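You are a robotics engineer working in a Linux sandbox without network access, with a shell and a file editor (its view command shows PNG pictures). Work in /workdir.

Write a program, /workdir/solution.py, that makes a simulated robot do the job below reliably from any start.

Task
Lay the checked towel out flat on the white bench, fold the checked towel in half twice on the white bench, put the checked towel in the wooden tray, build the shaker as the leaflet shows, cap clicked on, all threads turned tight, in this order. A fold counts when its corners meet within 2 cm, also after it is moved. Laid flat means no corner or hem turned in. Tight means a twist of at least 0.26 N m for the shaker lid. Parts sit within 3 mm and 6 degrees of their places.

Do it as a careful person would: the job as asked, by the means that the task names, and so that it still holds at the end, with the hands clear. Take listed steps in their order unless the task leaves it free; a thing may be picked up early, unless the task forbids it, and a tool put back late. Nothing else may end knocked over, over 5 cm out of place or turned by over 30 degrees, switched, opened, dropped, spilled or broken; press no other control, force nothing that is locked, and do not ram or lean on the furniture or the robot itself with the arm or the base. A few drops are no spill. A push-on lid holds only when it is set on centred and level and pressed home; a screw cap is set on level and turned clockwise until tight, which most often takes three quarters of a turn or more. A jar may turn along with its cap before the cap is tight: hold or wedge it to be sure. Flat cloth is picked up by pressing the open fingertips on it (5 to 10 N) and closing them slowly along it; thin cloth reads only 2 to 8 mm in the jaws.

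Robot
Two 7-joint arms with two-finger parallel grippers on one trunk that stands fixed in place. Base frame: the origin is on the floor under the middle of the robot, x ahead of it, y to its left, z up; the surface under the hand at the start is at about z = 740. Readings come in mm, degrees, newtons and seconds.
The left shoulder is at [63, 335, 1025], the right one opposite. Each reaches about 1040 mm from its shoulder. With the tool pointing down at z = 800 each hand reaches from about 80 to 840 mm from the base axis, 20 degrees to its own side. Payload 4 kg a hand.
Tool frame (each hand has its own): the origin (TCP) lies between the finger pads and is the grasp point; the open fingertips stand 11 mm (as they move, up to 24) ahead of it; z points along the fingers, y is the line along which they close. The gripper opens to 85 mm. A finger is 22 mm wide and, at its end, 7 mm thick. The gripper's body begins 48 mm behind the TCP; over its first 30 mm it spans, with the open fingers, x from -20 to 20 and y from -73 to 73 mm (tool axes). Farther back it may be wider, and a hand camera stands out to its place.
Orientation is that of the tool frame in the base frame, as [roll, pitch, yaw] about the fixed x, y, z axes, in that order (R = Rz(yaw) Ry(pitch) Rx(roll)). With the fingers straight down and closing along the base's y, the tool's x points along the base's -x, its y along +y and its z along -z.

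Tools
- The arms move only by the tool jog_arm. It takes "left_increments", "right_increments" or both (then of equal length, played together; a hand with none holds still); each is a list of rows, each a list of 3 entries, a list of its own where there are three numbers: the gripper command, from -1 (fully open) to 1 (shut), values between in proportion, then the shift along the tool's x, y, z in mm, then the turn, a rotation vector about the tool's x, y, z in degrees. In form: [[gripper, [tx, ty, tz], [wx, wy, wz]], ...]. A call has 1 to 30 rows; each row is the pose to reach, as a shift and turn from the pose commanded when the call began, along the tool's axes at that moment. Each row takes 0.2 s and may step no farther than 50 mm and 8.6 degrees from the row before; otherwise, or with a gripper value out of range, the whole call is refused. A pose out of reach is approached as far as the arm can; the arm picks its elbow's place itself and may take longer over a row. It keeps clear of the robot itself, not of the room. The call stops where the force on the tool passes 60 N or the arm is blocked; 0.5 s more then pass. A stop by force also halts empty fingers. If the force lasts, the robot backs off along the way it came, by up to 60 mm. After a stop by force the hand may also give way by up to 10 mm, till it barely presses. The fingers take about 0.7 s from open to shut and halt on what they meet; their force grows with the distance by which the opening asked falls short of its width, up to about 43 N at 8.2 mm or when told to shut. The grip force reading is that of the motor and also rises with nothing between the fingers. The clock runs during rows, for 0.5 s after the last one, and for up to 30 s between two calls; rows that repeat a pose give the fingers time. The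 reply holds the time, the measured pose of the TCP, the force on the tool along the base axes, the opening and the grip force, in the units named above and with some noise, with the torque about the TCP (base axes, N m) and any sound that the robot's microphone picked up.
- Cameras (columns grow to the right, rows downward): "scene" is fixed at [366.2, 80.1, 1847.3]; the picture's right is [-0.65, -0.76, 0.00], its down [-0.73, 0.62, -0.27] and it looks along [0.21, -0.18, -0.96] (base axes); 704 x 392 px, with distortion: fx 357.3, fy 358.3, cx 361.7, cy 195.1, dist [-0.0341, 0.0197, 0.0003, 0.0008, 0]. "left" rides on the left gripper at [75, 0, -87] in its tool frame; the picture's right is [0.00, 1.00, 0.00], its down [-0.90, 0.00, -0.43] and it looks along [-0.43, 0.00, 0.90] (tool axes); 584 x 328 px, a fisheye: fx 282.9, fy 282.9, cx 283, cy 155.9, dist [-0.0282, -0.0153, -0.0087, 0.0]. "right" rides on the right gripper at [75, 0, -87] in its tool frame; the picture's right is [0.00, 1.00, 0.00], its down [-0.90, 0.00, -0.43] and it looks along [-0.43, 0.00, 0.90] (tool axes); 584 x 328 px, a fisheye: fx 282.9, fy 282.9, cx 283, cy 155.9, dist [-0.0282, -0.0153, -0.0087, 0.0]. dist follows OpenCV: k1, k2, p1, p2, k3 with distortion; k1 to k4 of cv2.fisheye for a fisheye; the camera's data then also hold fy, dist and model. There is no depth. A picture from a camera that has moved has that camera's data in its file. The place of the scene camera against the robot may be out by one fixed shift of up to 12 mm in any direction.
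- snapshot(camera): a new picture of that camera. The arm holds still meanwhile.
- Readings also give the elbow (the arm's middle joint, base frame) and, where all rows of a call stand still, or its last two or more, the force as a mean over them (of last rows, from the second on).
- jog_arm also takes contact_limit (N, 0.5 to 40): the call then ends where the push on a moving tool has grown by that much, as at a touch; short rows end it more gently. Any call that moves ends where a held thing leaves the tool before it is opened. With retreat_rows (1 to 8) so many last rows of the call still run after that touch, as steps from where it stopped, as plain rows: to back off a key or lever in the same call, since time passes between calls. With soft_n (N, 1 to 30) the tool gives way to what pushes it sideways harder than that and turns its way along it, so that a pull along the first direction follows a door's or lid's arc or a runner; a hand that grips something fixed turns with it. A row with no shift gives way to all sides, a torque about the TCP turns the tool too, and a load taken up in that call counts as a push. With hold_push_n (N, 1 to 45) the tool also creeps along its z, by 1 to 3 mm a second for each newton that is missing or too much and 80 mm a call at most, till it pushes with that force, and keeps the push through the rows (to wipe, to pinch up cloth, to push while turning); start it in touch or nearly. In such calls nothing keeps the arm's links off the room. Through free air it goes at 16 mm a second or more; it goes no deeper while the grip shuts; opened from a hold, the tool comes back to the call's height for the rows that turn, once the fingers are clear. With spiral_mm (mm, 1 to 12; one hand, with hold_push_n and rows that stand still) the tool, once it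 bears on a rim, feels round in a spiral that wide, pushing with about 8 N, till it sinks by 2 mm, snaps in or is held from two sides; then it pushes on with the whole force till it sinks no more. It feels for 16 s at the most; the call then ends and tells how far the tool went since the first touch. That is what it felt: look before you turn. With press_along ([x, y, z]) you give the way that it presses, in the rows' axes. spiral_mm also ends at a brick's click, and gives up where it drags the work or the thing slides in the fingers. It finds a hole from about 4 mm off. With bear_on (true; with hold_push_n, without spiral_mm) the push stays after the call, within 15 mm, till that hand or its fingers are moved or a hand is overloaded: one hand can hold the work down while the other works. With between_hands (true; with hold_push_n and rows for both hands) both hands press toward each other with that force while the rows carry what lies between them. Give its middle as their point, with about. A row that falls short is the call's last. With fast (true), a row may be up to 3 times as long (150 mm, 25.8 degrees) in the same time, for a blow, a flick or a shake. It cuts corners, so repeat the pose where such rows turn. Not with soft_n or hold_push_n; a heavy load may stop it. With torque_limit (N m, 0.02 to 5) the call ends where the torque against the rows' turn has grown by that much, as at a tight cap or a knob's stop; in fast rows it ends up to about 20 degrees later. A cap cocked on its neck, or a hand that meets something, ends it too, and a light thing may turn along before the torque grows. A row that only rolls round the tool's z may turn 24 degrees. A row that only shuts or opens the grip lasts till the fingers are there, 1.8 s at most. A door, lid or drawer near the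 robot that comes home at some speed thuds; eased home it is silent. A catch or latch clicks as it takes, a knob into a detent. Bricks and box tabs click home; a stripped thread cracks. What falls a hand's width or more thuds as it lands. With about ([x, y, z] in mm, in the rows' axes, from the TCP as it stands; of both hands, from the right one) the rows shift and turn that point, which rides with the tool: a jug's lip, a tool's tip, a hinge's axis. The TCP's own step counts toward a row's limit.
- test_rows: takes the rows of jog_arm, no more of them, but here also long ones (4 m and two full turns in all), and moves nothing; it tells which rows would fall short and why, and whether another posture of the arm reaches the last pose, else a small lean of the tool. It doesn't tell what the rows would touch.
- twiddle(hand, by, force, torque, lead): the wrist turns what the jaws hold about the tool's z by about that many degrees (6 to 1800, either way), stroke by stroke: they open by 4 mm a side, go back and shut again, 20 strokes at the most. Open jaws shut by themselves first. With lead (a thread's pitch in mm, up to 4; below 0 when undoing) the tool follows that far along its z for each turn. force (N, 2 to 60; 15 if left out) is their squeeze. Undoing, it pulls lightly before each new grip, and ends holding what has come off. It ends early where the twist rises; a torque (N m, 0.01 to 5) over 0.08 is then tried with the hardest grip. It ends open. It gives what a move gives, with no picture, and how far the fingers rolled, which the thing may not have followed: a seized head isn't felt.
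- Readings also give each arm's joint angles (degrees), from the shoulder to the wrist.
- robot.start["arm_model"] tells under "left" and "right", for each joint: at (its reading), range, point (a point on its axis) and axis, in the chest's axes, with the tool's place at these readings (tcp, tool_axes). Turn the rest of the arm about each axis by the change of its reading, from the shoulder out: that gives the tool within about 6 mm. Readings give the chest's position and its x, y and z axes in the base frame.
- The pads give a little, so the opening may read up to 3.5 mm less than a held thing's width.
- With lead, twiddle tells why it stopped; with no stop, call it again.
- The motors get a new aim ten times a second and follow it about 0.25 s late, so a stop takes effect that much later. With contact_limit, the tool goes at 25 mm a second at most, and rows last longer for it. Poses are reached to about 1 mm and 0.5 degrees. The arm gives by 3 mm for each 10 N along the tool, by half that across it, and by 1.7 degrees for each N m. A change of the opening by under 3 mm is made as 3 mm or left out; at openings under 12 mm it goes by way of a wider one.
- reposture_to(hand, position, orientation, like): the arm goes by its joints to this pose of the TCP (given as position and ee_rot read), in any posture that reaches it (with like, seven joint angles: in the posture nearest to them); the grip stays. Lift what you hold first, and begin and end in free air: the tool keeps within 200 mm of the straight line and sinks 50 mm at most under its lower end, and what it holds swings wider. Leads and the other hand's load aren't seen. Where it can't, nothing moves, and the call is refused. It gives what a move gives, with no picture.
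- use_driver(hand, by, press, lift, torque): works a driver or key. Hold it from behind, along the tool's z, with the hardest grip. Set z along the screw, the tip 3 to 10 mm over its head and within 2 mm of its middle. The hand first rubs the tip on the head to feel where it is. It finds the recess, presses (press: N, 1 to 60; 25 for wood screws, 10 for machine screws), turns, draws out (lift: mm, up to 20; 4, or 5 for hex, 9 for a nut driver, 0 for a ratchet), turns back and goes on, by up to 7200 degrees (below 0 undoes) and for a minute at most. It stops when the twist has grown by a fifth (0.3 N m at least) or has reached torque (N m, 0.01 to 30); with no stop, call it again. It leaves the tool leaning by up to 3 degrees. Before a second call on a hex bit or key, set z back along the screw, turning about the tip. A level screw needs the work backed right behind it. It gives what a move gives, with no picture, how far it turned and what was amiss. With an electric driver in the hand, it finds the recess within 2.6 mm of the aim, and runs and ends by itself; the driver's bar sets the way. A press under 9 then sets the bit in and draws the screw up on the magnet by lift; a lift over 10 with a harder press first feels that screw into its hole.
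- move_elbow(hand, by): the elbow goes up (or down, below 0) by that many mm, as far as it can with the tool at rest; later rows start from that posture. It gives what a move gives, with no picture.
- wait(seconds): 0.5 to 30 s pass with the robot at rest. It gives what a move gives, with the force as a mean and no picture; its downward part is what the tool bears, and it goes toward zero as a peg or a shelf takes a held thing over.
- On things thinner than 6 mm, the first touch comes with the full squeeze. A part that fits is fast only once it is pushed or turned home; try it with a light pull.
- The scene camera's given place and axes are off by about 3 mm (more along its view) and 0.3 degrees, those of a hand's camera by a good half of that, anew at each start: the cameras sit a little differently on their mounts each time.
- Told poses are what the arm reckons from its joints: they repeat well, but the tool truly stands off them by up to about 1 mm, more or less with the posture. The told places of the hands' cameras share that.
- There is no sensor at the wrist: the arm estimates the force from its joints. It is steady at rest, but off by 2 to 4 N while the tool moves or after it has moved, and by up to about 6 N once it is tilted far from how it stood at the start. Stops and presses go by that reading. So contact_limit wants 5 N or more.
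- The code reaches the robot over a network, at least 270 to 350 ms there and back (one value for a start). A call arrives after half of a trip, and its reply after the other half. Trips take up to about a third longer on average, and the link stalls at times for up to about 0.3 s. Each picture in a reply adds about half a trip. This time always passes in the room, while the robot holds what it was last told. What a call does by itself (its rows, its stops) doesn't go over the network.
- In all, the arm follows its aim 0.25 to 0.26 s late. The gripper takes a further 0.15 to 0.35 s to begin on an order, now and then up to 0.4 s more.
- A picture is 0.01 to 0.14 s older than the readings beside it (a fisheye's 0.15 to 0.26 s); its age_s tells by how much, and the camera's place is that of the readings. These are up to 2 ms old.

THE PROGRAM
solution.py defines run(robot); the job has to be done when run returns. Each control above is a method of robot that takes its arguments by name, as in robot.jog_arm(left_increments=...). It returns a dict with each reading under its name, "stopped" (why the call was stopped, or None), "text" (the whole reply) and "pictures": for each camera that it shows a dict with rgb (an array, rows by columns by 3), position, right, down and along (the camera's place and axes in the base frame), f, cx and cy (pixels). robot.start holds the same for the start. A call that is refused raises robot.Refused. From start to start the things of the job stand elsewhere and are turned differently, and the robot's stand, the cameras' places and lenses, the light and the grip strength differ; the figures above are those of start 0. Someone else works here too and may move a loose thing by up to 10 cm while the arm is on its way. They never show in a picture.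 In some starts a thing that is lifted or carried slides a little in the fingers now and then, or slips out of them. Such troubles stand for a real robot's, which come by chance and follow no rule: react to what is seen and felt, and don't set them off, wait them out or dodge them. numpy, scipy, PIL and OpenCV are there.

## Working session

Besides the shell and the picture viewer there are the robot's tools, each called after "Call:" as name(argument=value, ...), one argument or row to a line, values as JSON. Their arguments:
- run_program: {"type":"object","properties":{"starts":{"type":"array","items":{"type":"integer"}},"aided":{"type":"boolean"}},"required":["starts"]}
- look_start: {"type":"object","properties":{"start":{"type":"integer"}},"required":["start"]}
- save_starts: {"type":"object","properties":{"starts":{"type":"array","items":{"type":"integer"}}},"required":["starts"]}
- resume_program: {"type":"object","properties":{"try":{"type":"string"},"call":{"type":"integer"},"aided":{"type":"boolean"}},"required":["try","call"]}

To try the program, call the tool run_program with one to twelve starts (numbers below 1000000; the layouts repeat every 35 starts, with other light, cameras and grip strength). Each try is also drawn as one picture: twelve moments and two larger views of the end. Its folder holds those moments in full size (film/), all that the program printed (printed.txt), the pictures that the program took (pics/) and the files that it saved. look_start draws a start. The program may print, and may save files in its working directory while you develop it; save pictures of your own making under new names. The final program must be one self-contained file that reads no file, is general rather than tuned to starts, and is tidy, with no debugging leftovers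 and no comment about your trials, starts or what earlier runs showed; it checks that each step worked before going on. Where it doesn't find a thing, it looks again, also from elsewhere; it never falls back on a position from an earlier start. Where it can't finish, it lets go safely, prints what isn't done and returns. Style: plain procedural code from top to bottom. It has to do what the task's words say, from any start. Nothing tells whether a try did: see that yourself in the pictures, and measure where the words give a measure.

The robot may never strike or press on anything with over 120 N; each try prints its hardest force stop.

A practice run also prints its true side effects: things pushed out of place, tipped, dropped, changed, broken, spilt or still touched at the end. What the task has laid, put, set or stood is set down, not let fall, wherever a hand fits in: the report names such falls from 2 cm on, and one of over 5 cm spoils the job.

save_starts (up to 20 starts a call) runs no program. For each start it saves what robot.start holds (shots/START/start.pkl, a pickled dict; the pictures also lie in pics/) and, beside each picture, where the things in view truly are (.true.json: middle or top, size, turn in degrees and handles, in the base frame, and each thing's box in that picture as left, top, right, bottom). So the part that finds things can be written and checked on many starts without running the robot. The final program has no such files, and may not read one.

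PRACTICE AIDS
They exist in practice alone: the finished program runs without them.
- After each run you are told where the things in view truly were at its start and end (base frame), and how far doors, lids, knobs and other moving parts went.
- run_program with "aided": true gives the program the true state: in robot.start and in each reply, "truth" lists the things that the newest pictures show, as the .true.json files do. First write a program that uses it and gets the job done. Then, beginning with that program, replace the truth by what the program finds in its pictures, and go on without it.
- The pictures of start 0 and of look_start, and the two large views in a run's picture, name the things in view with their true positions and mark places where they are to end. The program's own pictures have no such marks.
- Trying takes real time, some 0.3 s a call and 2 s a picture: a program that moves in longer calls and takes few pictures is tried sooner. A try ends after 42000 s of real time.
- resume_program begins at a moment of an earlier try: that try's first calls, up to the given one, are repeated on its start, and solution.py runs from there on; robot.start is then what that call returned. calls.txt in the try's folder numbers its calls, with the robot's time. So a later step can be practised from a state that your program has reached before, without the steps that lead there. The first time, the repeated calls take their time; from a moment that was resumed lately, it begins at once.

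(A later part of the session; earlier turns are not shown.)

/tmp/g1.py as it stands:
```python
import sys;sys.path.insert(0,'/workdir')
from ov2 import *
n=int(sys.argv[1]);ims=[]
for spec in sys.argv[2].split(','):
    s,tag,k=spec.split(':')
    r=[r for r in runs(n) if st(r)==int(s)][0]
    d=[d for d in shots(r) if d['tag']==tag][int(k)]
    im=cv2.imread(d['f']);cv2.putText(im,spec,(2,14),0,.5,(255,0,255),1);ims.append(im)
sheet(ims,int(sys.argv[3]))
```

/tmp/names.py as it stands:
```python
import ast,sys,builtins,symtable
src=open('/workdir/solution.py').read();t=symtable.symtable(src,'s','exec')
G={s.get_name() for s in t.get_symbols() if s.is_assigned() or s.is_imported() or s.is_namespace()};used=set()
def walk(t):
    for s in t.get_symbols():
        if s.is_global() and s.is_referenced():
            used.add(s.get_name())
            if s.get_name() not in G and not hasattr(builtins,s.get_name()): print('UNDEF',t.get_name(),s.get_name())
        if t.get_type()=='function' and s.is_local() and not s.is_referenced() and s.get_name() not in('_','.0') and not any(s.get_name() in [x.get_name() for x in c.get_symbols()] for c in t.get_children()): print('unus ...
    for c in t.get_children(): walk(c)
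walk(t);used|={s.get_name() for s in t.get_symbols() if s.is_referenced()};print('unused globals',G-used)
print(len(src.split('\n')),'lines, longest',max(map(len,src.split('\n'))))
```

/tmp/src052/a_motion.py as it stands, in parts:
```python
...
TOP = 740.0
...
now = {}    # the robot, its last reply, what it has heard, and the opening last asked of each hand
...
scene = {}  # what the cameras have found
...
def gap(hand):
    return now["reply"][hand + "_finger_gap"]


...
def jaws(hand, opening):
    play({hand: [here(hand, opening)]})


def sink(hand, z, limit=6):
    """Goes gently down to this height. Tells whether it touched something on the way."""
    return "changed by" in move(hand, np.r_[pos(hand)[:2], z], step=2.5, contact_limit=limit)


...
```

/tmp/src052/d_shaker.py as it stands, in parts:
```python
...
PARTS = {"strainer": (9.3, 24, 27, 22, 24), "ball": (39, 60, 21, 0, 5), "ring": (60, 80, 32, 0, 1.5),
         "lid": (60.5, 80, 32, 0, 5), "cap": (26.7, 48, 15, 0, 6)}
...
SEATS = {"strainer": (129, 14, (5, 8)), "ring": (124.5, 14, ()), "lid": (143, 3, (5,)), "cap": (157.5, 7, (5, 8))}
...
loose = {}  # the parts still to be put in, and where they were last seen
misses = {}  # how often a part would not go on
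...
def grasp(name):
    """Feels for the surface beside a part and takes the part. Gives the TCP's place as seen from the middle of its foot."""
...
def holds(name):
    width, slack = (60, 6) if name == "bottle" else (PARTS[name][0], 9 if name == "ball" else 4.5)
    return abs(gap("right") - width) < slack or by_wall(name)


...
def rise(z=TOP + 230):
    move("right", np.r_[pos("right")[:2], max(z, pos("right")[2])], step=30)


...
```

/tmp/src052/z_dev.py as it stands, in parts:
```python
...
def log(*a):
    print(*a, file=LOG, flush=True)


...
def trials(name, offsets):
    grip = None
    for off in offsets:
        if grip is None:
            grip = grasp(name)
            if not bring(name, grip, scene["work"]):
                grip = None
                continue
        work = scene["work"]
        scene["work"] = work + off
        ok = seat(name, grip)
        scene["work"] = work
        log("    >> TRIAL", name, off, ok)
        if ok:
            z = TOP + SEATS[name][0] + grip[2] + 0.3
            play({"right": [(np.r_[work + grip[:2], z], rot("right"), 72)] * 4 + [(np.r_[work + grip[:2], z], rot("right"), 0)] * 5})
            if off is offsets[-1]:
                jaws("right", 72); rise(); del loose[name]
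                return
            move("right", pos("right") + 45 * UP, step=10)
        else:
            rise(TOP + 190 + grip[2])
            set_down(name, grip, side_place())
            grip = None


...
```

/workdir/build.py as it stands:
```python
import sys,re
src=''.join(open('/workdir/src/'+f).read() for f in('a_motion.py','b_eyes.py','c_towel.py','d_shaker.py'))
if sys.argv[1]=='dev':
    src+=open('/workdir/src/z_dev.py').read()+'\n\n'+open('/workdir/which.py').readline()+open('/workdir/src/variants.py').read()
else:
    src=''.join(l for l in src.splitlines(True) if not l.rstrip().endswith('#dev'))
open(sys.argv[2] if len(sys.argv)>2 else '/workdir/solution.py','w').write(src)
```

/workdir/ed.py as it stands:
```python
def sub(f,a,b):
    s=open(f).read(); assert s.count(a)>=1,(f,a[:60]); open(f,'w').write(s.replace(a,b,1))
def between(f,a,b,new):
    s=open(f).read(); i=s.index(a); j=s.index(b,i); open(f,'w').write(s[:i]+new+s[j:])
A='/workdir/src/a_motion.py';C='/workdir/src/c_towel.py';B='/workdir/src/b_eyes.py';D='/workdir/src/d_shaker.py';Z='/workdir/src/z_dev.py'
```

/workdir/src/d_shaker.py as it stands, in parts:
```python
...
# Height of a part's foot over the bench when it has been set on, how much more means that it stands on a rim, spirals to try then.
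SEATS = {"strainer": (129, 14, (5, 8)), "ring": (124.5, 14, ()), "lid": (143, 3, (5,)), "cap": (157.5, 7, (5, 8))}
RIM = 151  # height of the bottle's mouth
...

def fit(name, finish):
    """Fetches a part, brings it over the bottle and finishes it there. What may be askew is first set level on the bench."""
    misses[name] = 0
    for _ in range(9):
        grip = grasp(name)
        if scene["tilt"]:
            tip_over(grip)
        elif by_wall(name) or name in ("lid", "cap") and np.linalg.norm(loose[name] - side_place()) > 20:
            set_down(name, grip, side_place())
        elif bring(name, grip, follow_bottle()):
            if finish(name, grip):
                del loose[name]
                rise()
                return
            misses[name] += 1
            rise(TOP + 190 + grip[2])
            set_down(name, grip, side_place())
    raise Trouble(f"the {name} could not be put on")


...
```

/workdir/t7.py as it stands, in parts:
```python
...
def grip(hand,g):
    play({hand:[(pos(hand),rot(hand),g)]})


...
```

```bash
cd /workdir && cat > /tmp/r2.py <<'EOF'
import sys,re,glob,json,numpy as np
tot=0;starts=set();ev=set()
for d in sorted(glob.glob('/workdir/runs/0[2345]*_start*')):
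    try: L=open(d+'/log.txt').read().split('\n')
    except: continue
    s=d.split('start')[-1]
    last=None;got=None
    for i,l in enumerate(L):
        m=re.match(r'\d+ t (\S+) r (\[.*?\]) (\[.*?\]) F (\[.*?\]) gap (\S+) (\S+) .*\] (\S+/\S+)',l)
        if m: last=(np.array(json.loads(m[2])),float(m[5]),float(m[6]),m[7]); 
        if m and got and 'bring' in m[7]: got['after']=last[1:3]
        g=re.match(r'    >> got (\w+)',l)
        if g: got=dict(name=g[1],before=last[1:3]); starts.add(s)
        if 'SLIPPED' in l: print(d[-13:],l.strip(),got); ev.add(s)
        g=re.match(r'    >> seat (\w+) (\S+)',l)
        if g and got and not got.get('done'):
            got['done']=1; tot+=1
            for k in L[i+1:i+12]:
                a=re.match(r'   AT '+g[1]+r' (\[.*?\]) (\S+) (\S+)',k)
                if a:
                    off=np.array(json.loads(a[1]))-last[0]; tilt=float(a[2])
                    exp={'strainer':-30,'ring':-16,'lid':-3,'cap':-19}[g[1]]
                    if np.hypot(*off[:2])>(19 if g[1]=='ring' else 3.5) or tilt>4 or abs(got['before'][1]-got.get('after',got['before'])[1])>4:
                        print(d[-13:],g[1],g[2],off.round(),tilt,got['before'],got.get('after'),last[1:3]); ev.add(s)
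                    break
print(tot,len(starts),sorted(ev,key=int))
EOF
python3 /tmp/r2.py | tail -90
```

```text
s/030_start11 >> SLIPPED lid {'name': 'lid', 'before': (62.0, 39.4), 'after': (0.0, 31.9)}
s/030_start16 >> SLIPPED lid {'name': 'lid', 'before': (60.0, 38.6), 'after': (0.0, 31.3)}
s/030_start17 ring 891.5 [ 15.   0. -18.] 5.0 (60.0, 40.6) (60.0, 40.7) (60.0, 40.9)
s/030_start22 >> SLIPPED lid {'name': 'lid', 'before': (60.0, 43.6), 'after': (0.0, 35.2), 'done': 1}
ns/030_start3 ring 889.3 [ 16.   0. -17.] 8.0 (60.0, 40.3) (60.0, 40.7) (60.0, 40.6)
ns/030_start3 >> SLIPPED ring {'name': 'ring', 'before': (60.0, 40.3), 'after': (0.0, 32.5), 'done': 1}
ns/030_start9 ring 882.5 [ 16.  -0. -19.] 14.0 (60.1, 41.4) (60.1, 41.6) (60.1, 41.6)
s/031_start24 lid 891.8 [ 4. -1. -4.] 0.0 (58.8, 34.3) (58.8, 34.6) (58.8, 34.6)
037_start1046 ring 879.2 [ 18.   6. -18.] 11.0 (59.7, 19.1) (59.7, 19.6) (59.3, 18.8)
037_start1046 ring 873.1 [14.  7. -6.] 26.0 (59.3, 19.5) (59.3, 19.9) (56.2, 19.6)
037_start1046 lid 892.3 [6. 0. 1.] 10.0 (60.0, 20.2) (60.0, 19.6) (60.0, 19.8)
037_start1046 lid 887.6 [8. 0. 5.] 12.0 (59.3, 20.1) (59.3, 19.4) (58.9, 18.6)
037_start1046 lid 891.4 [ 4. -1.  4.] 6.0 (58.9, 20.3) (58.9, 20.0) (58.9, 19.4)
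037_start1046 >> SLIPPED lid {'name': 'lid', 'before': (58.9, 20.3), 'after': (9.1, 19.6), 'done': 1}
037_start1048 >> SLIPPED lid {'name': 'lid', 'before': (59.7, 31.9), 'after': (0.0, 22.9)}
s/037_start20 strainer 872.7 [ -4.  -3. -32.] 1.0 (9.2, 31.5) (9.2, 31.7) (9.2, 31.8)
039_start1033 >> SLIPPED cap {'name': 'cap', 'before': (26.9, 33.2), 'after': (0.0, 0.1)}
040_start1022 strainer 870.5 [  3.   2. -30.] 0.0 (9.1, 38.5) (9.1, 38.7) (9.1, 39.0)
040_start1022 >> SLIPPED lid {'name': 'lid', 'before': (60.0, 38.6), 'after': (0.0, 28.9)}
040_start1022 cap 897.6 [  4.  -0. -19.] 0.0 (26.8, 38.9) (26.8, 38.9) (26.8, 38.7)
040_start1040 ring 869.6 [ 15.  -2. -19.] 6.0 (60.1, 38.7) (59.7, 37.3) (59.7, 36.4)
040_start1042 lid 883.5 [ 4.  1. -6.] 1.0 (60.1, 28.8) (60.1, 29.0) (60.1, 28.5)
040_start1043 >> SLIPPED lid {'name': 'lid', 'before': (60.1, 43.2), 'after': (18.7, 44.2), 'done': 1}
040_start1043 lid 886.7 [-0. -0. -3.] 156.0 (61.6, 43.7) (61.6, 43.8) (59.8, 37.9)
040_start1043 >> SLIPPED lid {'name': 'lid', 'before': (61.6, 43.7), 'after': (0.0, 33.3), 'done': 1}
043_start1056 ring 886.0 [ 13.   0. -22.] 18.0 (60.1, 41.0) (60.1, 39.9) (60.1, 39.8)
043_start1074 >> SLIPPED lid {'name': 'lid', 'before': (59.9, 40.5), 'after': (0.0, 15.0)}
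043_start1076 strainer 870.8 [  4.   0. -30.] 0.0 (9.1, 45.1) (9.1, 45.1) (9.1, 44.5)
043_start1083 >> SLIPPED ring {'name': 'ring', 'before': (59.7, 43.1), 'after': (0.0, 32.5)}
043_start1083 lid 882.9 [ 4. -0. -5.] 1.0 (58.8, 43.7) (58.8, 43.9) (58.8, 43.5)
044_start1087 >> SLIPPED lid {'name': 'lid', 'before': (59.7, 25.2), 'after': (0.0, 21.0)}
044_start1088 >> SLIPPED ring {'name': 'ring', 'before': (60.0, 40.4), 'after': (0.0, 23.0)}
044_start1101 ring 881.3 [ 15.   2. -19.] 20.0 (60.0, 21.9) (60.0, 21.7) (59.5, 21.0)
s/045_start27 ring 886.7 [ 15.   3. -16.] 5.0 (60.2, 27.9) (59.2, 26.2) (58.9, 25.7)
051_start1127 ring 882.6 [ 16.   0. -21.] 7.0 (60.0, 32.7) (60.0, 32.2) (60.0, 32.8)
051_start1128 >> SLIPPED bottle None
051_start1128 >> SLIPPED ring {'name': 'ring', 'before': (60.0, 34.6), 'after': (0.0, 1.5)}
051_start1129 ring 883.4 [11.  2. -8.] 30.0 (59.8, 24.5) (59.5, 24.1) (59.5, 23.9)
051_start1129 ring 883.2 [ 5.  6. -8.] 41.0 (59.5, 24.6) (59.5, 24.1) (59.5, 24.2)
051_start1129 ring 886.2 [ 9.  6. -9.] 30.0 (59.8, 24.7) (59.8, 24.7) (59.8, 24.9)
051_start1129 ring 885.1 [ 8.  8. -7.] 31.0 (59.5, 24.8) (59.5, 24.9) (59.2, 23.7)
051_start1129 ring 882.6 [ 6.  6. -6.] 42.0 (59.8, 24.4) (59.8, 24.6) (59.8, 25.2)
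051_start1129 ring 886.9 [  8.   8. -11.] 22.0 (59.2, 24.1) (59.2, 25.2) (59.2, 24.8)
051_start1129 ring 882.9 [ 7.  6. -8.] 41.0 (59.8, 24.8) (59.8, 24.8) (59.8, 24.3)
051_start1129 ring 885.0 [ 6.  8. -6.] 42.0 (59.5, 24.6) (59.5, 24.6) (59.5, 23.9)
051_start1129 ring 882.3 [ 7.  6. -7.] 41.0 (59.8, 24.4) (59.8, 24.4) (59.8, 25.0)
052_start1129 ring 885.5 [ 15.   0. -22.] 10.0 (59.8, 24.5) (59.8, 24.6) (59.8, 24.3)
052_start1129 ring 887.4 [ 11.   3. -33.] 8.0 (59.8, 24.9) (59.8, 24.1) (9.2, 24.6)
052_start1129 >> SLIPPED ring {'name': 'ring', 'before': (59.8, 24.9), 'after': (9.2, 24.7), 'done': 1}
052_start1133 cap 903.1 [ 0. -0. 26.] 6.0 (26.8, 34.6) (27.1, 22.8) (27.1, 23.3)
052_start1134 >> SLIPPED bottle None
052_start1134 >> SLIPPED cap {'name': 'cap', 'before': (26.8, 37.0), 'after': (0.0, 30.2)}
378 90 ['3', '9', '11', '16', '17', '20', '22', '24', '27', '1022', '1033', '1040', '1042', '1043', '1046', '1048', '1056', '1074', '1076', '1083', '1087', '1088', '1101', '1127', '1128', '1129', '1133', '1134']
```

```bash
cd /workdir && grep -h '>> seat cap' runs/0[45]*/log.txt | awk '{print $4}' | sort -n | tr '\n' ' '; echo; grep -c 'pressed again' runs/05[12]*/log.txt | tr '\n' ' '; python3 /tmp/g1.py 52 "1133:seat cap:0,1132:seat cap:0,1129:seat ring:0,1129:seat ring:1" 2
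```

```text
891.3 894.6 896.1 897.1 897.2 897.4 897.4 897.4 897.4 897.5 897.5 897.5 897.6 897.6 897.6 897.6 897.6 897.6 897.6 897.7 897.7 897.7 897.7 897.8 897.8 897.8 897.9 897.9 897.9 897.9 897.9 897.9 897.9 897.9 897.9 897.9 898.0 898.0 898.0 898.1 898.1 898.1 898.1 898.1 898.2 898.2 898.2 898.2 898.2 898.2 898.3 898.4 898.5 898.5 898.7 898.8 898.9 899.1 899.1 899.3 903.1 911.3 911.6 912.5 912.8 
runs/051_start1120/log.txt:0 runs/051_start1121/log.txt:0 runs/051_start1122/log.txt:0 runs/051_start1123/log.txt:2 runs/051_start1124/log.txt:0 runs/051_start1125/log.txt:0 runs/051_start1126/log.txt:2 runs/051_start1127/log.txt:0 runs/051_start1128/log.txt:0 runs/051_start1129/log.txt:0 runs/051_start1130/log.txt:0 runs/051_start1131/log.txt:0 runs/052_start1129/log.txt:0 runs/052_start1132/log.txt:0 runs/052_start1133/log.txt:6 runs/052_start1134/log.txt:0 runs/052_start1135/log.txt:2 runs/052_start1136/log.txt:0 runs/052_start1137/log.txt:0 runs/052_start1138/log.txt:2 runs/052_start1139/log.txt:2 runs/052_start1140/log.txt:0 runs/052_start1141/log.txt:0 runs/052_start1142/log.txt:0 
```

View /tmp/v.png

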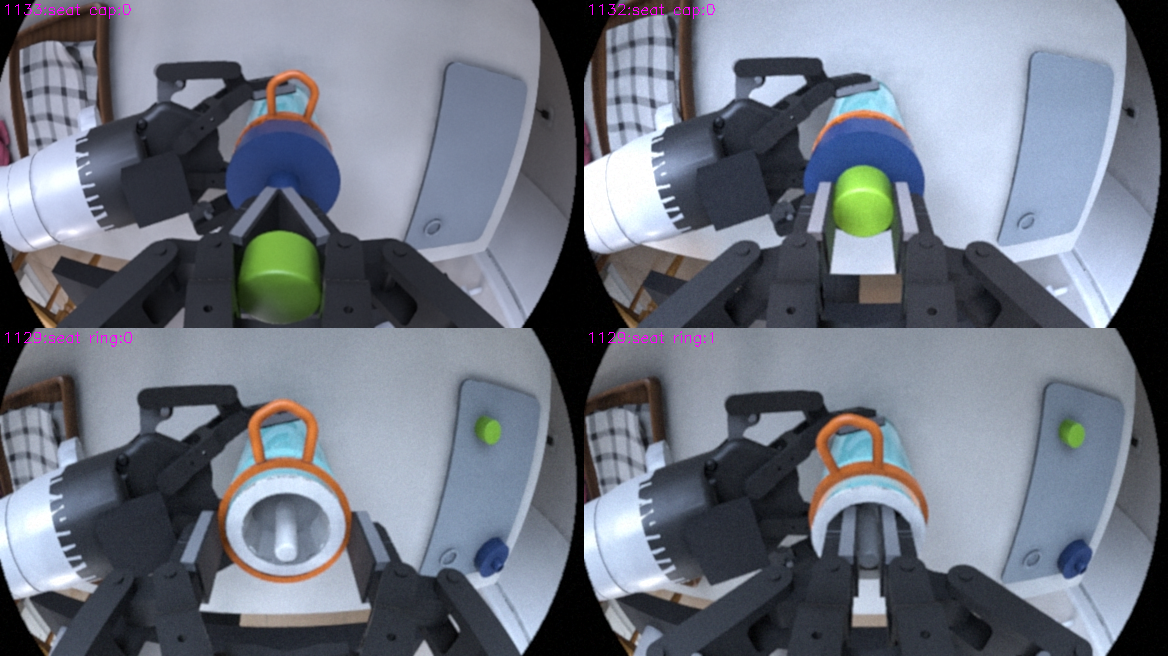

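```bash
cd /workdir && python3 - <<'EOF'
import sys; sys.path.insert(0,'/workdir')
from ed import *
sub(D,'"cap": (157.5, 7, (5, 8))','"cap": (157.5, 4, (5, 8))')
sub(D,'''def fit(name, finish):''','''def take_again(name, grip):
    """Feels for a part that has left the fingers over the bottle and may lie on it. Whatever else they have met, they let be."""
    jaws("right", PARTS[name][1])
    sink("right", TOP + SEATS[name][0] + grip[2] + 2)
    jaws("right", 0)
    log("    >> AGAIN", name, gap("right"))  #dev
    if not holds(name):
        jaws("right", PARTS[name][1])


def fit(name, finish):''')
sub(D,'''        grip = grasp(name)
        if scene["tilt"]:''','''        grip = grasp(name)
        squeeze = now["reply"]["right_finger_force"]
        if scene["tilt"]:''')
sub(D,'''            if finish(name, grip):
                del loose[name]
                rise()
                return
            misses[name] += 1
''','''            if now["reply"]["right_finger_force"] > squeeze - 6 and finish(name, grip):
                del loose[name]
                rise()
                return
            misses[name] += 1
            if name in SEATS and not holds(name):
                take_again(name, grip)
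''')
EOF
grep -h -B1 '>> got' runs/05[12]*/log.txt | grep -o 'gap [0-9.]* [0-9.]*' | awk '{print $3}' | sort -n | awk '{a[NR]=$1} END{print a[1],a[int(NR/2)],a[NR]}'; awk '/STEP shaker/,0' runs/052_start1134/log.txt | grep '>>\|!!' | cut -c1-150 | head -70
```

```text
18.2 35.6 44.3
    >> STEP shaker 307.5
    >> seen strainer [ 460. -316.] 2.0
    >> seen ball [ 369. -316.] 2.2
    >> seen ring [ 706. -359.] 2.3
    >> seen lid [ 313. -377.] 1.9
    >> seen cap [ 365. -464.] 1.6
    >> seen bottle (array([ 680.56011398, -449.75497675,  817.        ]), 0, 0)
    >> close bottle (array([ 683.6867503 , -451.35685812,  817.        ]), 0, 0)
    >> SLIPPED bottle
    >> close bottle None
    >> seen strainer [ 460. -316.] 2.0
    >> seen ball [ 369. -315.] 2.2
    >> seen ring [ 705. -359.] 2.3
    >> seen lid [ 314. -377.] 1.9
    >> seen cap [ 365. -464.] 1.6
    >> seen bottle (array([ 689.18351086, -465.67268542,  817.        ]), 0, 0)
    >> close bottle (array([ 691.86897369, -466.67353416,  817.        ]), 0, 0)
    >> close bottle (array([532.43558271, -98.01580251, 817.        ]), 0, 0)
    >> work [531.8 -99.7]
    >> close ball [ 369.2 -316.3] 2.6
    >> touch ball 0 True 748.1
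    >> got ball 37.6
    >> work [531.9 -99.1]
    !! heard: thud
    >> close strainer [ 459.8 -316.2] 1.9
    >> touch strainer 0 True 750.1
    >> got strainer 9.2
    >> work [531.9 -99.2]
    >> seat strainer 870.0 [0.4 0.4]
    >> work [531.9 -99.1]
    >> bias [1.8 0.7] 1.8
    >> close ring [ 706.2 -360.3] 2.7
    >> touch ring 0 True 740.3
    >> got ring 59.6
    >> work [531.9 -99.1]
    >> hooked [1.1, 2.1, -0.3]
    >> seat ring 864.3 [0.6 0.2]
    >> close lid [ 309.  -378.3] 1.6
    >> touch lid 0 True 742.0
    >> got lid 59.9
    >> close lid [ 639.7 -194.9] 1.8
    >> touch lid 0 True 740.3
    >> got lid 59.9
    >> work [531.9 -99.2]
    >> hooked [-2.9, 1.5, 1.7]
    >> seat lid 882.3 [-0.8  0.6]
    !! fingers rolled: 729.0
    !! strokes: 7
    >> close cap [ 361.6 -465.5] 2.0
    >> cap pose 0.79 26.5 30.5 90 1.02
    >> touch cap 0 True 748.6
    >> got cap 26.8
    >> SLIPPED cap
    >> close cap [ 551.7 -220.8] 1.9
    >> close cap [ 550.6 -220.8] 2.0
    >> cap pose 0.78 26.5 30.5 90 0.34
    >> touch cap 0 True 740.3
    >> got cap 26.8
    >> close cap [ 634.7 -198.9] 1.9
    >> cap pose 0.9 24.3 26.3 24 1.26
    >> touch cap 23.962486267089844 True 740.3
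    >> got cap 26.8
    >> close cap [ 636.  -195.9] 2.0
    >> cap pose 0.8 26.5 27.5 90 1.03
    >> touch cap 0 True 740.1
    >> got cap 26.5
    >> work [533.  -99.2]
    >> seat cap 911.6 [0.1 0. ]
    !! the right tool went since the first touch: [-1.6, 0.0, -14.0]
    >> seat cap 897.4 [-1.1  0.7]
```

```bash
cd /workdir && python3 - <<'EOF'
import sys; sys.path.insert(0,'/workdir')
from ed import *
sub(D,'> squeeze - 6 and','> 0.8 * squeeze and')
EOF
python3 build.py dev; python3 /tmp/names.py | grep -v unused; rm -rf /tmp/src053; cp -r src /tmp/src053; python3 /tmp/r1.py 52 v
```

```text
UNDEF cap_trial CAPS
1952 lines, longest 5734
052_start1129 [  0   2   0  16  24   0  10  17  15 774]
052_start1132 [  0   0   0  18  13   8  -8  15  13 773]
052_start1133 [  1   2   2  18  14   8  -7  18  17 774]
052_start1134 [ -4  -2   0  11  15   2  -2  13   9 772]
052_start1135 [  0   0   0   6  18  -3   4  13  12 772]
052_start1136 [  3   1   0   8  18  -1   2  11  13 774]
052_start1137 [ -1  -3  -1  10  18   1   0   8  14 771]
052_start1138 [  0   2   0   2  20  -2   4  11  11 773]
052_start1139 [  1   2   2   2  20  -6   4  12  16 773]
052_start1140 [  2   5   0   6  20  -2   4  15  17 774]
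052_start1141 [  0  -1   0   8  18   2   4  12   9 772]
052_start1142 [  0   2   0   4  20   0   4  11  15 773]
drag14 corr drag12 laidx laidy openx openy mxopen mxend z
12
[  0.2   0.8   0.2   9.   18.1   0.6   1.5  13.1  13.4 773. ]
[1.6 2.  0.9 5.5 2.9 3.9 5.  2.7 2.6 0.9]
[[ -3.3  -2.6  -0.9   1.5  13.3  -5.   -7.8   8.8   9.  771.5]
 [ -0.9  -1.9  -0.4   1.8  14.6  -3.   -6.5  10.7   9.6 772.1]
 [  0.    1.4   0.    7.8  18.    0.    3.5  12.6  13.6 773. ]
 [  1.9   1.9   1.9  17.3  20.    7.    4.5  17.3  16.6 774.2]
 [  2.8   4.3   2.   18.3  23.5   7.9   9.2  17.6  16.8 774.2]]
```

Call:
run_program(
  starts=[1143,1144,1145,1146,1147,1148,1149,1150,1151,1152,1153,1154],
  aided=true,
)

```text
start 1143: the program ran to its end; ended at 753 s after 311 calls; force stops 0; side effects: none; picture: runs/053_start1143/film.png
truly, at the start (base frame, mm): checked towel middle [554.0, -220.0, 743.0], its own corners [[347.0, -57.0, 744.0], [586.0, -229.0, 743.0], [723.0, -398.0, 741.0], [488.0, -203.0, 742.0]], 57% lying open; white bench top [680.0, 110.0, 740.0], turned -90.0 degrees; linen tray top [622.0, 133.0, 746.0], turned -85.0 degrees; shaker bottle middle [633.0, -518.0, 823.0], turned -33.0 degrees; wire mixing ball middle [420.0, -418.0, 768.0], turned -90.0 degrees; strainer middle [510.0, -418.0, 767.0], turned -90.0 degrees; carry ring middle [529.0, -534.0, 752.0], turned -139.0 degrees; shaker lid middle [416.0, -530.0, 767.0], turned -168.0 degrees; spout cap middle [348.0, -431.0, 750.0], turned -140.0 degrees; wooden tray middle [622.0, 133.0, 752.0], turned -85.0 degrees; grey draining board middle [510.0, -460.0, 746.0], turned -90.0 degrees
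truly, at the end (base frame, mm): checked towel middle [624.0, 123.0, 750.0], its own corners [[511.0, 51.0, 753.0], [516.0, 55.0, 747.0], [520.0, 51.0, 748.0], [516.0, 44.0, 748.0]], 28% lying open; white bench top [680.0, 110.0, 740.0], turned -90.0 degrees; linen tray top [622.0, 134.0, 746.0], turned -85.0 degrees; shaker bottle middle [580.0, -201.0, 815.0], turned -40.0 degrees; carry ring middle [593.0, -202.0, 868.0], turned -98.0 degrees; shaker lid middle [580.0, -201.0, 893.0], turned -177.0 degrees; spout cap middle [580.0, -201.0, 906.0], turned -144.0 degrees; wooden tray middle [622.0, 134.0, 752.0], turned -85.0 degrees; grey draining board middle [510.0, -461.0, 746.0], turned -90.0 degrees; shaker leaflet middle [909.0, -329.0, 873.0], turned -91.0 degrees; pink t-shirt middle [521.0, 383.0, 773.0], its own corners (two of the hem, then the upper outer ends) [[516.0, 385.0, 768.0], [520.0, 357.0, 741.0], [539.0, 432.0, 741.0], [565.0, 284.0, 741.0]], the middle of its top edge [593.0, 373.0, 742.0], 18% lying open

start 1144: the program ran to its end; ended at 639 s after 259 calls; force stops 0; side effects: none; picture: runs/053_start1144/film.png
truly, at the start (base frame, mm): checked towel middle [504.0, -170.0, 743.0], its own corners [[297.0, -7.0, 744.0], [536.0, -179.0, 743.0], [673.0, -348.0, 741.0], [438.0, -153.0, 742.0]], 57% lying open; white bench top [630.0, 160.0, 740.0], turned -90.0 degrees; linen tray top [548.0, 128.0, 746.0], turned -99.0 degrees; shaker bottle middle [550.0, -448.0, 823.0], turned -90.0 degrees; wire mixing ball middle [370.0, -368.0, 768.0], turned -90.0 degrees; strainer middle [647.0, -388.0, 759.0], turned 102.0 degrees; carry ring middle [467.0, -454.0, 752.0], turned 167.0 degrees; shaker lid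 middle [375.0, -457.0, 767.0], turned -180.0 degrees; spout cap middle [680.0, -467.0, 750.0], turned -64.0 degrees; grey draining board middle [460.0, -410.0, 746.0], turned -90.0 degrees; wooden tray middle [548.0, 128.0, 752.0], turned -99.0 degrees
truly, at the end (base frame, mm): checked towel middle [549.0, 137.0, 750.0], its own corners [[423.0, 104.0, 754.0], [430.0, 96.0, 747.0], [429.0, 94.0, 749.0], [423.0, 95.0, 750.0]], 28% lying open; white bench top [630.0, 160.0, 740.0], turned -90.0 degrees; linen tray top [552.0, 152.0, 746.0], turned -99.0 degrees; shaker bottle middle [530.0, -149.0, 815.0], turned -90.0 degrees; carry ring middle [518.0, -155.0, 868.0], turned 118.0 degrees; shaker lid middle [530.0, -149.0, 893.0], turned 177.0 degrees; spout cap middle [530.0, -149.0, 906.0], turned -66.0 degrees; wooden tray middle [552.0, 152.0, 752.0], turned -99.0 degrees; grey draining board middle [460.0, -410.0, 746.0], turned -90.0 degrees; shaker leaflet middle [840.0, -266.0, 873.0], turned -86.0 degrees; pink t-shirt middle [471.0, 433.0, 773.0], its own corners (two of the hem, then the upper outer ends) [[466.0, 435.0, 768.0], [470.0, 407.0, 741.0], [489.0, 482.0, 741.0], [515.0, 334.0, 741.0]], the middle of its top edge [543.0, 423.0, 742.0], 18% lying open

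start 1145: the program ran to its end; ended at 694 s after 271 calls; force stops 0; side effects: none; picture: runs/053_start1145/film.png
truly, at the start (base frame, mm): checked towel middle [604.0, -170.0, 743.0], its own corners [[397.0, -7.0, 744.0], [636.0, -179.0, 743.0], [773.0, -348.0, 741.0], [538.0, -153.0, 742.0]], 57% lying open; white bench top [730.0, 160.0, 740.0], turned -90.0 degrees; linen tray top [691.0, 117.0, 746.0], turned -90.0 degrees; shaker bottle middle [661.0, -399.0, 823.0], turned -93.0 degrees; wire mixing ball middle [474.0, -396.0, 767.0], turned 52.0 degrees; strainer middle [560.0, -368.0, 767.0], turned -90.0 degrees; carry ring middle [558.0, -452.0, 752.0], turned -90.0 degrees; shaker lid middle [435.0, -493.0, 764.0], turned -42.0 degrees; spout cap middle [767.0, -429.0, 750.0], turned 146.0 degrees; grey draining board middle [560.0, -410.0, 746.0], turned -90.0 degrees; wooden tray middle [691.0, 117.0, 752.0], turned -90.0 degrees
truly, at the end (base frame, mm): checked towel middle [696.0, 141.0, 750.0], its own corners [[582.0, 79.0, 751.0], [585.0, 82.0, 747.0], [583.0, 78.0, 749.0], [584.0, 73.0, 750.0]], 27% lying open; white bench top [730.0, 160.0, 740.0], turned -90.0 degrees; linen tray top [691.0, 157.0, 746.0], turned -90.0 degrees; shaker bottle middle [581.0, -148.0, 815.0], turned -97.0 degrees; carry ring middle [594.0, -151.0, 868.0], turned -96.0 degrees; shaker lid middle [581.0, -148.0, 893.0], turned -46.0 degrees; spout cap middle [581.0, -148.0, 906.0], turned 144.0 degrees; wooden tray middle [691.0, 157.0, 752.0], turned -90.0 degrees; grey draining board middle [560.0, -409.0, 746.0], turned -90.0 degrees; shaker leaflet middle [934.0, -297.0, 873.0], turned -94.0 degrees; pink t-shirt middle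 [571.0, 433.0, 773.0], its own corners (two of the hem, then the upper outer ends) [[566.0, 434.0, 768.0], [570.0, 407.0, 741.0], [589.0, 482.0, 741.0], [615.0, 334.0, 741.0]], the middle of its top edge [643.0, 423.0, 742.0], 18% lying open

start 1146: the program ran to its end; ended at 698 s after 294 calls; force stops 0; side effects: none; picture: runs/053_start1146/film.png
truly, at the start (base frame, mm): checked towel middle [604.0, -170.0, 743.0], its own corners [[397.0, -7.0, 744.0], [636.0, -179.0, 743.0], [773.0, -348.0, 741.0], [538.0, -153.0, 742.0]], 57% lying open; white bench top [730.0, 160.0, 740.0], turned -90.0 degrees; linen tray top [629.0, 145.0, 746.0], turned -72.0 degrees; shaker bottle middle [647.0, -391.0, 823.0], turned -14.0 degrees; wire mixing ball middle [472.0, -365.0, 768.0], turned -90.0 degrees; strainer middle [562.0, -365.0, 767.0], turned -90.0 degrees; carry ring middle [558.0, -485.0, 752.0], turned -104.0 degrees; shaker lid middle [422.0, -439.0, 766.0], turned -97.0 degrees; spout cap middle [749.0, -394.0, 750.0], turned -164.0 degrees; grey draining board middle [562.0, -407.0, 746.0], turned -90.0 degrees; wooden tray middle [629.0, 145.0, 752.0], turned -72.0 degrees
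truly, at the end (base frame, mm): checked towel middle [622.0, 175.0, 749.0], its own corners [[527.0, 85.0, 751.0], [536.0, 79.0, 747.0], [537.0, 81.0, 749.0], [538.0, 74.0, 750.0]], 27% lying open; white bench top [730.0, 160.0, 740.0], turned -90.0 degrees; linen tray top [616.0, 185.0, 746.0], turned -72.0 degrees; shaker bottle middle [583.0, -149.0, 815.0], turned -12.0 degrees; carry ring middle [597.0, -153.0, 868.0], turned -102.0 degrees; shaker lid middle [583.0, -149.0, 893.0], turned -104.0 degrees; spout cap middle [583.0, -149.0, 906.0], turned -166.0 degrees; wooden tray middle [616.0, 185.0, 752.0], turned -72.0 degrees; grey draining board middle [562.0, -407.0, 746.0], turned -90.0 degrees; shaker leaflet middle [950.0, -254.0, 873.0], turned -90.0 degrees; pink t-shirt middle [571.0, 433.0, 773.0], its own corners (two of the hem, then the upper outer ends) [[566.0, 434.0, 768.0], [570.0, 407.0, 741.0], [589.0, 482.0, 741.0], [615.0, 334.0, 741.0]], the middle of its top edge [643.0, 423.0, 742.0], 18% lying open

start 1147: the program ran to its end; ended at 699 s after 286 calls; force stops 0; side effects: none; picture: runs/053_start1147/film.png
truly, at the start (base frame, mm): checked towel middle [604.0, -70.0, 743.0], its own corners [[397.0, 93.0, 744.0], [636.0, -79.0, 743.0], [773.0, -248.0, 741.0], [538.0, -53.0, 742.0]], 57% lying open; white bench top [730.0, 260.0, 740.0], turned -90.0 degrees; linen tray top [641.0, 288.0, 746.0], turned -82.0 degrees; shaker bottle middle [646.0, -350.0, 823.0], turned -88.0 degrees; wire mixing ball middle [464.0, -275.0, 768.0], turned -88.0 degrees; strainer middle [554.0, -272.0, 767.0], turned -88.0 degrees; carry ring middle [555.0, -356.0, 752.0], turned -88.0 degrees; shaker lid middle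 [404.0, -349.0, 764.0], turned 65.0 degrees; spout cap middle [828.0, -359.0, 750.0], turned -16.0 degrees; grey draining board middle [555.0, -314.0, 746.0], turned -88.0 degrees
truly, at the end (base frame, mm): checked towel middle [651.0, 276.0, 751.0], its own corners [[537.0, 209.0, 753.0], [544.0, 203.0, 747.0], [543.0, 202.0, 749.0], [544.0, 199.0, 751.0]], 28% lying open; white bench top [730.0, 260.0, 740.0], turned -90.0 degrees; linen tray top [641.0, 288.0, 746.0], turned -82.0 degrees; shaker bottle middle [580.0, -49.0, 815.0], turned 5.0 degrees; carry ring middle [594.0, -48.0, 868.0], turned -84.0 degrees; shaker lid middle [580.0, -49.0, 893.0], turned 63.0 degrees; spout cap middle [580.0, -49.0, 906.0], turned -15.0 degrees; wooden tray middle [641.0, 288.0, 752.0], turned -82.0 degrees; grey draining board middle [555.0, -314.0, 746.0], turned -88.0 degrees; shaker leaflet middle [946.0, -88.0, 873.0], turned -92.0 degrees; pink t-shirt middle [571.0, 533.0, 773.0], its own corners (two of the hem, then the upper outer ends) [[566.0, 534.0, 768.0], [570.0, 507.0, 741.0], [589.0, 582.0, 741.0], [615.0, 434.0, 741.0]], the middle of its top edge [643.0, 523.0, 742.0], 18% lying open

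start 1148: the program ran to its end; ended at 645 s after 244 calls; force stops 0; side effects: none; picture: runs/053_start1148/film.png
truly, at the start (base frame, mm): checked towel middle [554.0, -170.0, 743.0], its own corners [[347.0, -7.0, 744.0], [586.0, -179.0, 743.0], [723.0, -348.0, 741.0], [488.0, -153.0, 742.0]], 57% lying open; white bench top [680.0, 160.0, 740.0], turned -90.0 degrees; linen tray top [634.0, 162.0, 746.0], turned -85.0 degrees; shaker bottle middle [642.0, -491.0, 823.0], turned -156.0 degrees; wire mixing ball middle [436.0, -371.0, 768.0], turned -93.0 degrees; strainer middle [525.0, -376.0, 767.0], turned -93.0 degrees; carry ring middle [534.0, -471.0, 752.0], turned -151.0 degrees; shaker lid middle [423.0, -454.0, 767.0], turned -93.0 degrees; spout cap middle [635.0, -402.0, 758.0], turned -159.0 degrees; grey draining board middle [523.0, -418.0, 746.0], turned -93.0 degrees
truly, at the end (base frame, mm): checked towel middle [636.0, 160.0, 751.0], its own corners [[529.0, 93.0, 752.0], [526.0, 91.0, 747.0], [526.0, 89.0, 749.0], [529.0, 88.0, 750.0]], 27% lying open; white bench top [680.0, 160.0, 740.0], turned -90.0 degrees; linen tray top [633.0, 170.0, 746.0], turned -86.0 degrees; shaker bottle middle [581.0, -146.0, 815.0], turned -159.0 degrees; carry ring middle [592.0, -154.0, 868.0], turned -123.0 degrees; shaker lid middle [581.0, -146.0, 893.0], turned -98.0 degrees; spout cap middle [581.0, -146.0, 906.0], turned -158.0 degrees; wooden tray middle [633.0, 170.0, 752.0], turned -86.0 degrees; shaker leaflet middle [886.0, -196.0, 873.0], turned -93.0 degrees; grey draining board middle [523.0, -418.0, 746.0], turned -94.0 degrees; pink t-shirt middle [521.0, 433.0, 773.0], its own corners (two of the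 hem, then the upper outer ends) [[516.0, 435.0, 768.0], [520.0, 407.0, 741.0], [539.0, 482.0, 741.0], [565.0, 334.0, 741.0]], the middle of its top edge [593.0, 423.0, 742.0], 18% lying open

start 1149: the program ran to its end; ended at 756 s after 301 calls; force stops 0; side effects: none; picture: runs/053_start1149/film.png
truly, at the start (base frame, mm): checked towel middle [604.0, -70.0, 743.0], its own corners [[397.0, 93.0, 744.0], [636.0, -79.0, 743.0], [773.0, -248.0, 741.0], [538.0, -53.0, 742.0]], 57% lying open; white bench top [730.0, 260.0, 740.0], turned -90.0 degrees; linen tray top [630.0, 257.0, 746.0], turned -111.0 degrees; shaker bottle middle [789.0, -308.0, 798.0], turned 90.0 degrees; wire mixing ball middle [428.0, -280.0, 767.0], turned 150.0 degrees; strainer middle [560.0, -268.0, 767.0], turned -90.0 degrees; carry ring middle [558.0, -352.0, 752.0], turned -90.0 degrees; shaker lid middle [465.0, -398.0, 766.0], turned 96.0 degrees; spout cap middle [810.0, -362.0, 750.0], turned -10.0 degrees; grey draining board middle [560.0, -310.0, 746.0], turned -90.0 degrees; wooden tray middle [630.0, 257.0, 752.0], turned -111.0 degrees
truly, at the end (base frame, mm): checked towel middle [631.0, 260.0, 750.0], its own corners [[502.0, 241.0, 752.0], [502.0, 239.0, 747.0], [503.0, 240.0, 749.0], [502.0, 234.0, 750.0]], 27% lying open; white bench top [730.0, 260.0, 740.0], turned -90.0 degrees; linen tray top [634.0, 266.0, 746.0], turned -111.0 degrees; shaker bottle middle [580.0, -63.0, 815.0], turned 153.0 degrees; carry ring middle [594.0, -63.0, 868.0], turned -92.0 degrees; shaker lid middle [580.0, -63.0, 893.0], turned 88.0 degrees; spout cap middle [580.0, -63.0, 906.0], turned -6.0 degrees; wooden tray middle [634.0, 266.0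, 752.0], turned -111.0 degrees; grey draining board middle [559.0, -321.0, 746.0], turned -91.0 degrees; shaker leaflet middle [947.0, -108.0, 873.0], turned -95.0 degrees; pink t-shirt middle [571.0, 533.0, 773.0], its own corners (two of the hem, then the upper outer ends) [[566.0, 534.0, 768.0], [570.0, 507.0, 741.0], [589.0, 582.0, 741.0], [615.0, 434.0, 741.0]], the middle of its top edge [643.0, 523.0, 742.0], 18% lying open

start 1150: the program ran to its end; ended at 691 s after 276 calls; force stops 0; side effects: none; picture: runs/053_start1150/film.png
truly, at the start (base frame, mm): checked towel middle [454.0, -120.0, 743.0], its own corners [[247.0, 43.0, 744.0], [486.0, -129.0, 743.0], [623.0, -298.0, 741.0], [388.0, -103.0, 742.0]], 57% lying open; white bench top [580.0, 210.0, 740.0], turned -90.0 degrees; linen tray top [418.0, 215.0, 746.0], turned -101.0 degrees; shaker bottle middle [499.0, -418.0, 823.0], turned -95.0 degrees; wire mixing ball middle [321.0, -233.0, 759.0], turned -136.0 degrees; strainer middle [584.0, -320.0, 759.0], turned -178.0 degrees; carry ring middle [415.0, -433.0, 752.0], turned -176.0 degrees; shaker lid middle [312.0, -402.0, 767.0], turned -90.0 degrees; spout cap middle [394.0, -337.0, 758.0], turned 34.0 degrees; grey draining board middle [410.0, -360.0, 746.0], turned -90.0 degrees; shaker leaflet middle [756.0, -185.0, 873.0], turned -90.0 degrees; wooden tray middle [418.0, 215.0, 752.0], turned -101.0 degrees
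truly, at the end (base frame, mm): checked towel middle [408.0, 209.0, 750.0], its own corners [[285.0, 173.0, 754.0], [283.0, 174.0, 747.0], [283.0, 171.0, 748.0], [284.0, 168.0, 751.0]], 27% lying open; white bench top [580.0, 210.0, 740.0], turned -90.0 degrees; linen tray top [418.0, 215.0, 746.0], turned -101.0 degrees; shaker bottle middle [481.0, -97.0, 815.0], turned -101.0 degrees; carry ring middle [493.0, -104.0, 868.0], turned -121.0 degrees; shaker lid middle [481.0, -97.0, 893.0], turned -98.0 degrees; spout cap middle [481.0, -97.0, 906.0], turned 35.0 degrees; wooden tray middle [418.0, 215.0, 752.0], turned -101.0 degrees; shaker leaflet middle [782.0, -185.0, 873.0], turned -89.0 degrees; grey draining board middle [410.0, -360.0, 746.0], turned -90.0 degrees; pink t-shirt middle [421.0, 483.0, 773.0], its own corners (two of the hem, then the upper outer ends) [[416.0, 485.0, 768.0], [420.0, 457.0, 741.0], [439.0, 532.0, 741.0], [465.0, 384.0, 741.0]], the middle of its top edge [493.0, 473.0, 742.0], 18% lying open

start 1151: the program ran to its end; ended at 680 s after 268 calls; force stops 0; side effects: none; picture: runs/053_start1151/film.png
truly, at the start (base frame, mm): checked towel middle [554.0, -170.0, 743.0], its own corners [[347.0, -7.0, 744.0], [586.0, -179.0, 743.0], [723.0, -348.0, 741.0], [488.0, -153.0, 742.0]], 57% lying open; white bench top [680.0, 160.0, 740.0], turned -90.0 degrees; linen tray top [576.0, 199.0, 746.0], turned -85.0 degrees; shaker bottle middle [639.0, -455.0, 823.0], turned 165.0 degrees; wire mixing ball middle [420.0, -368.0, 768.0], turned -90.0 degrees; strainer middle [510.0, -368.0, 767.0], turned -90.0 degrees; carry ring middle [508.0, -452.0, 752.0], turned -90.0 degrees; shaker lid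 middle [395.0, -501.0, 764.0], turned -112.0 degrees; spout cap middle [497.0, -516.0, 750.0], turned 53.0 degrees; grey draining board middle [510.0, -410.0, 746.0], turned -90.0 degrees; wooden tray middle [576.0, 199.0, 752.0], turned -85.0 degrees
truly, at the end (base frame, mm): checked towel middle [580.0, 184.0, 750.0], its own corners [[471.0, 115.0, 752.0], [474.0, 111.0, 748.0], [474.0, 108.0, 749.0], [471.0, 109.0, 751.0]], 28% lying open; white bench top [680.0, 160.0, 740.0], turned -90.0 degrees; linen tray top [576.0, 199.0, 746.0], turned -85.0 degrees; shaker bottle middle [581.0, -149.0, 815.0], turned 168.0 degrees; carry ring middle [591.0, -142.0, 868.0], turned -56.0 degrees; shaker lid middle [581.0, -149.0, 893.0], turned -114.0 degrees; spout cap middle [581.0, -149.0, 906.0], turned 43.0 degrees; wooden tray middle [576.0, 199.0, 752.0], turned -85.0 degrees; grey draining board middle [510.0, -410.0, 746.0], turned -90.0 degrees; shaker leaflet middle [905.0, -261.0, 873.0], turned -90.0 degrees; pink t-shirt middle [521.0, 433.0, 773.0], its own corners (two of the hem, then the upper outer ends) [[516.0, 435.0, 768.0], [520.0, 407.0, 741.0], [539.0, 482.0, 741.0], [565.0, 334.0, 741.0]], the middle of its top edge [593.0, 423.0, 742.0], 18% lying open

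start 1152: the program ran to its end; ended at 617 s after 246 calls; force stops 0; side effects: none; picture: runs/053_start1152/film.png
truly, at the start (base frame, mm): checked towel middle [604.0, -70.0, 743.0], its own corners [[397.0, 93.0, 744.0], [636.0, -79.0, 743.0], [773.0, -248.0, 741.0], [538.0, -53.0, 742.0]], 57% lying open; white bench top [730.0, 260.0, 740.0], turned -90.0 degrees; linen tray top [579.0, 275.0, 746.0], turned -90.0 degrees; shaker bottle middle [646.0, -355.0, 823.0], turned -89.0 degrees; wire mixing ball middle [764.0, -311.0, 759.0], turned -144.0 degrees; strainer middle [554.0, -277.0, 767.0], turned -89.0 degrees; carry ring middle [526.0, -375.0, 752.0], turned -179.0 degrees; shaker lid middle [419.0, -389.0, 764.0], turned 117.0 degrees; spout cap middle [494.0, -284.0, 758.0], turned -5.0 degrees; grey draining board middle [555.0, -319.0, 746.0], turned -89.0 degrees; wooden tray middle [579.0, 275.0, 752.0], turned -90.0 degrees
truly, at the end (base frame, mm): checked towel middle [575.0, 266.0, 751.0], its own corners [[465.0, 202.0, 755.0], [461.0, 199.0, 747.0], [460.0, 199.0, 749.0], [471.0, 192.0, 750.0]], 27% lying open; white bench top [730.0, 260.0, 740.0], turned -90.0 degrees; linen tray top [579.0, 275.0, 746.0], turned -90.0 degrees; shaker bottle middle [581.0, -48.0, 815.0], turned -89.0 degrees; carry ring middle [592.0, -55.0, 868.0], turned -124.0 degrees; shaker lid middle [581.0, -48.0, 893.0], turned 111.0 degrees; spout cap middle [581.0, -48.0, 906.0], turned -3.0 degrees; wooden tray middle [579.0, 275.0, 752.0], turned -90.0 degrees; grey draining board middle [555.0, -319.0, 746.0], turned -89.0 degrees; shaker leaflet middle [942.0, -125.0, 873.0], turned -90.0 degrees; pink t-shirt middle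 [571.0, 533.0, 773.0], its own corners (two of the hem, then the upper outer ends) [[566.0, 535.0, 768.0], [570.0, 507.0, 741.0], [589.0, 582.0, 741.0], [615.0, 434.0, 741.0]], the middle of its top edge [643.0, 523.0, 742.0], 18% lying open

start 1153: the program ran to its end; ended at 717 s after 282 calls; force stops 0; side effects: none; picture: runs/053_start1153/film.png
truly, at the start (base frame, mm): checked towel middle [604.0, -220.0, 743.0], its own corners [[397.0, -57.0, 744.0], [636.0, -229.0, 743.0], [773.0, -398.0, 741.0], [538.0, -203.0, 742.0]], 57% lying open; white bench top [730.0, 110.0, 740.0], turned -90.0 degrees; linen tray top [586.0, 129.0, 746.0], turned -101.0 degrees; shaker bottle middle [791.0, -436.0, 800.0], turned 98.0 degrees; wire mixing ball middle [470.0, -418.0, 768.0], turned -90.0 degrees; strainer middle [560.0, -418.0, 767.0], turned -90.0 degrees; carry ring middle [604.0, -504.0, 752.0], turned -3.0 degrees; shaker lid middle [455.0, -548.0, 766.0], turned 99.0 degrees; spout cap middle [744.0, -534.0, 750.0], turned -38.0 degrees; wooden tray middle [586.0, 129.0, 752.0], turned -101.0 degrees; grey draining board middle [560.0, -460.0, 746.0], turned -90.0 degrees
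truly, at the end (base frame, mm): checked towel middle [584.0, 120.0, 750.0], its own corners [[460.0, 79.0, 752.0], [465.0, 76.0, 747.0], [464.0, 75.0, 749.0], [460.0, 72.0, 750.0]], 27% lying open; white bench top [730.0, 110.0, 740.0], turned -90.0 degrees; linen tray top [586.0, 129.0, 746.0], turned -101.0 degrees; shaker bottle middle [484.0, -199.0, 815.0], turned 83.0 degrees; carry ring middle [472.0, -192.0, 868.0], turned 59.0 degrees; shaker lid middle [484.0, -199.0, 893.0], turned 107.0 degrees; spout cap middle [484.0, -199.0, 906.0], turned -37.0 degrees; wooden tray middle [586.0, 129.0, 752.0], turned -101.0 degrees; grey draining board middle [559.0, -459.0, 746.0], turned -90.0 degrees; pink t-shirt middle [571.0, 383.0, 773.0], its own corners (two of the hem, then the upper outer ends) [[566.0, 385.0, 768.0], [570.0, 357.0, 741.0], [589.0, 432.0, 741.0], [615.0, 284.0, 741.0]], the middle of its top edge [643.0, 373.0, 742.0], 18% lying open

start 1154: the program ran to its end; ended at 756 s after 306 calls; force stops 0; side effects: none; picture: runs/053_start1154/film.png
truly, at the start (base frame, mm): checked towel middle [604.0, -70.0, 743.0], its own corners [[397.0, 93.0, 744.0], [636.0, -79.0, 743.0], [773.0, -248.0, 741.0], [538.0, -53.0, 742.0]], 57% lying open; white bench top [730.0, 260.0, 740.0], turned -90.0 degrees; linen tray top [663.0, 295.0, 746.0], turned -90.0 degrees; shaker bottle middle [677.0, -331.0, 823.0], turned 180.0 degrees; wire mixing ball middle [470.0, -268.0, 768.0], turned -90.0 degrees; strainer middle [560.0, -268.0, 767.0], turned -90.0 degrees; carry ring middle [533.0, -394.0, 751.0], turned -104.0 degrees; shaker lid middle [422.0, -365.0, 765.0], turned -90.0 degrees; spout cap middle [726.0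, -392.0, 750.0], turned -20.0 degrees; grey draining board middle [560.0, -310.0, 746.0], turned -90.0 degrees
truly, at the end (base frame, mm): checked towel middle [667.0, 291.0, 751.0], its own corners [[548.0, 237.0, 752.0], [555.0, 228.0, 747.0], [557.0, 223.0, 748.0], [547.0, 233.0, 750.0]], 27% lying open; white bench top [730.0, 260.0, 740.0], turned -90.0 degrees; linen tray top [663.0, 295.0, 746.0], turned -90.0 degrees; shaker bottle middle [581.0, -45.0, 815.0], turned 171.0 degrees; carry ring middle [590.0, -54.0, 868.0], turned -135.0 degrees; shaker lid middle [581.0, -45.0, 893.0], turned -113.0 degrees; spout cap middle [581.0, -45.0, 906.0], turned 25.0 degrees; wooden tray middle [663.0, 295.0, 752.0], turned -90.0 degrees; grey draining board middle [557.0, -321.0, 746.0], turned -86.0 degrees; shaker leaflet middle [932.0, -193.0, 873.0], turned -89.0 degrees; pink t-shirt middle [571.0, 533.0, 773.0], its own corners (two of the hem, then the upper outer ends) [[566.0, 534.0, 768.0], [570.0, 507.0, 741.0], [589.0, 582.0, 741.0], [615.0, 434.0, 741.0]], the middle of its top edge [643.0, 523.0, 742.0], 18% lying open
```

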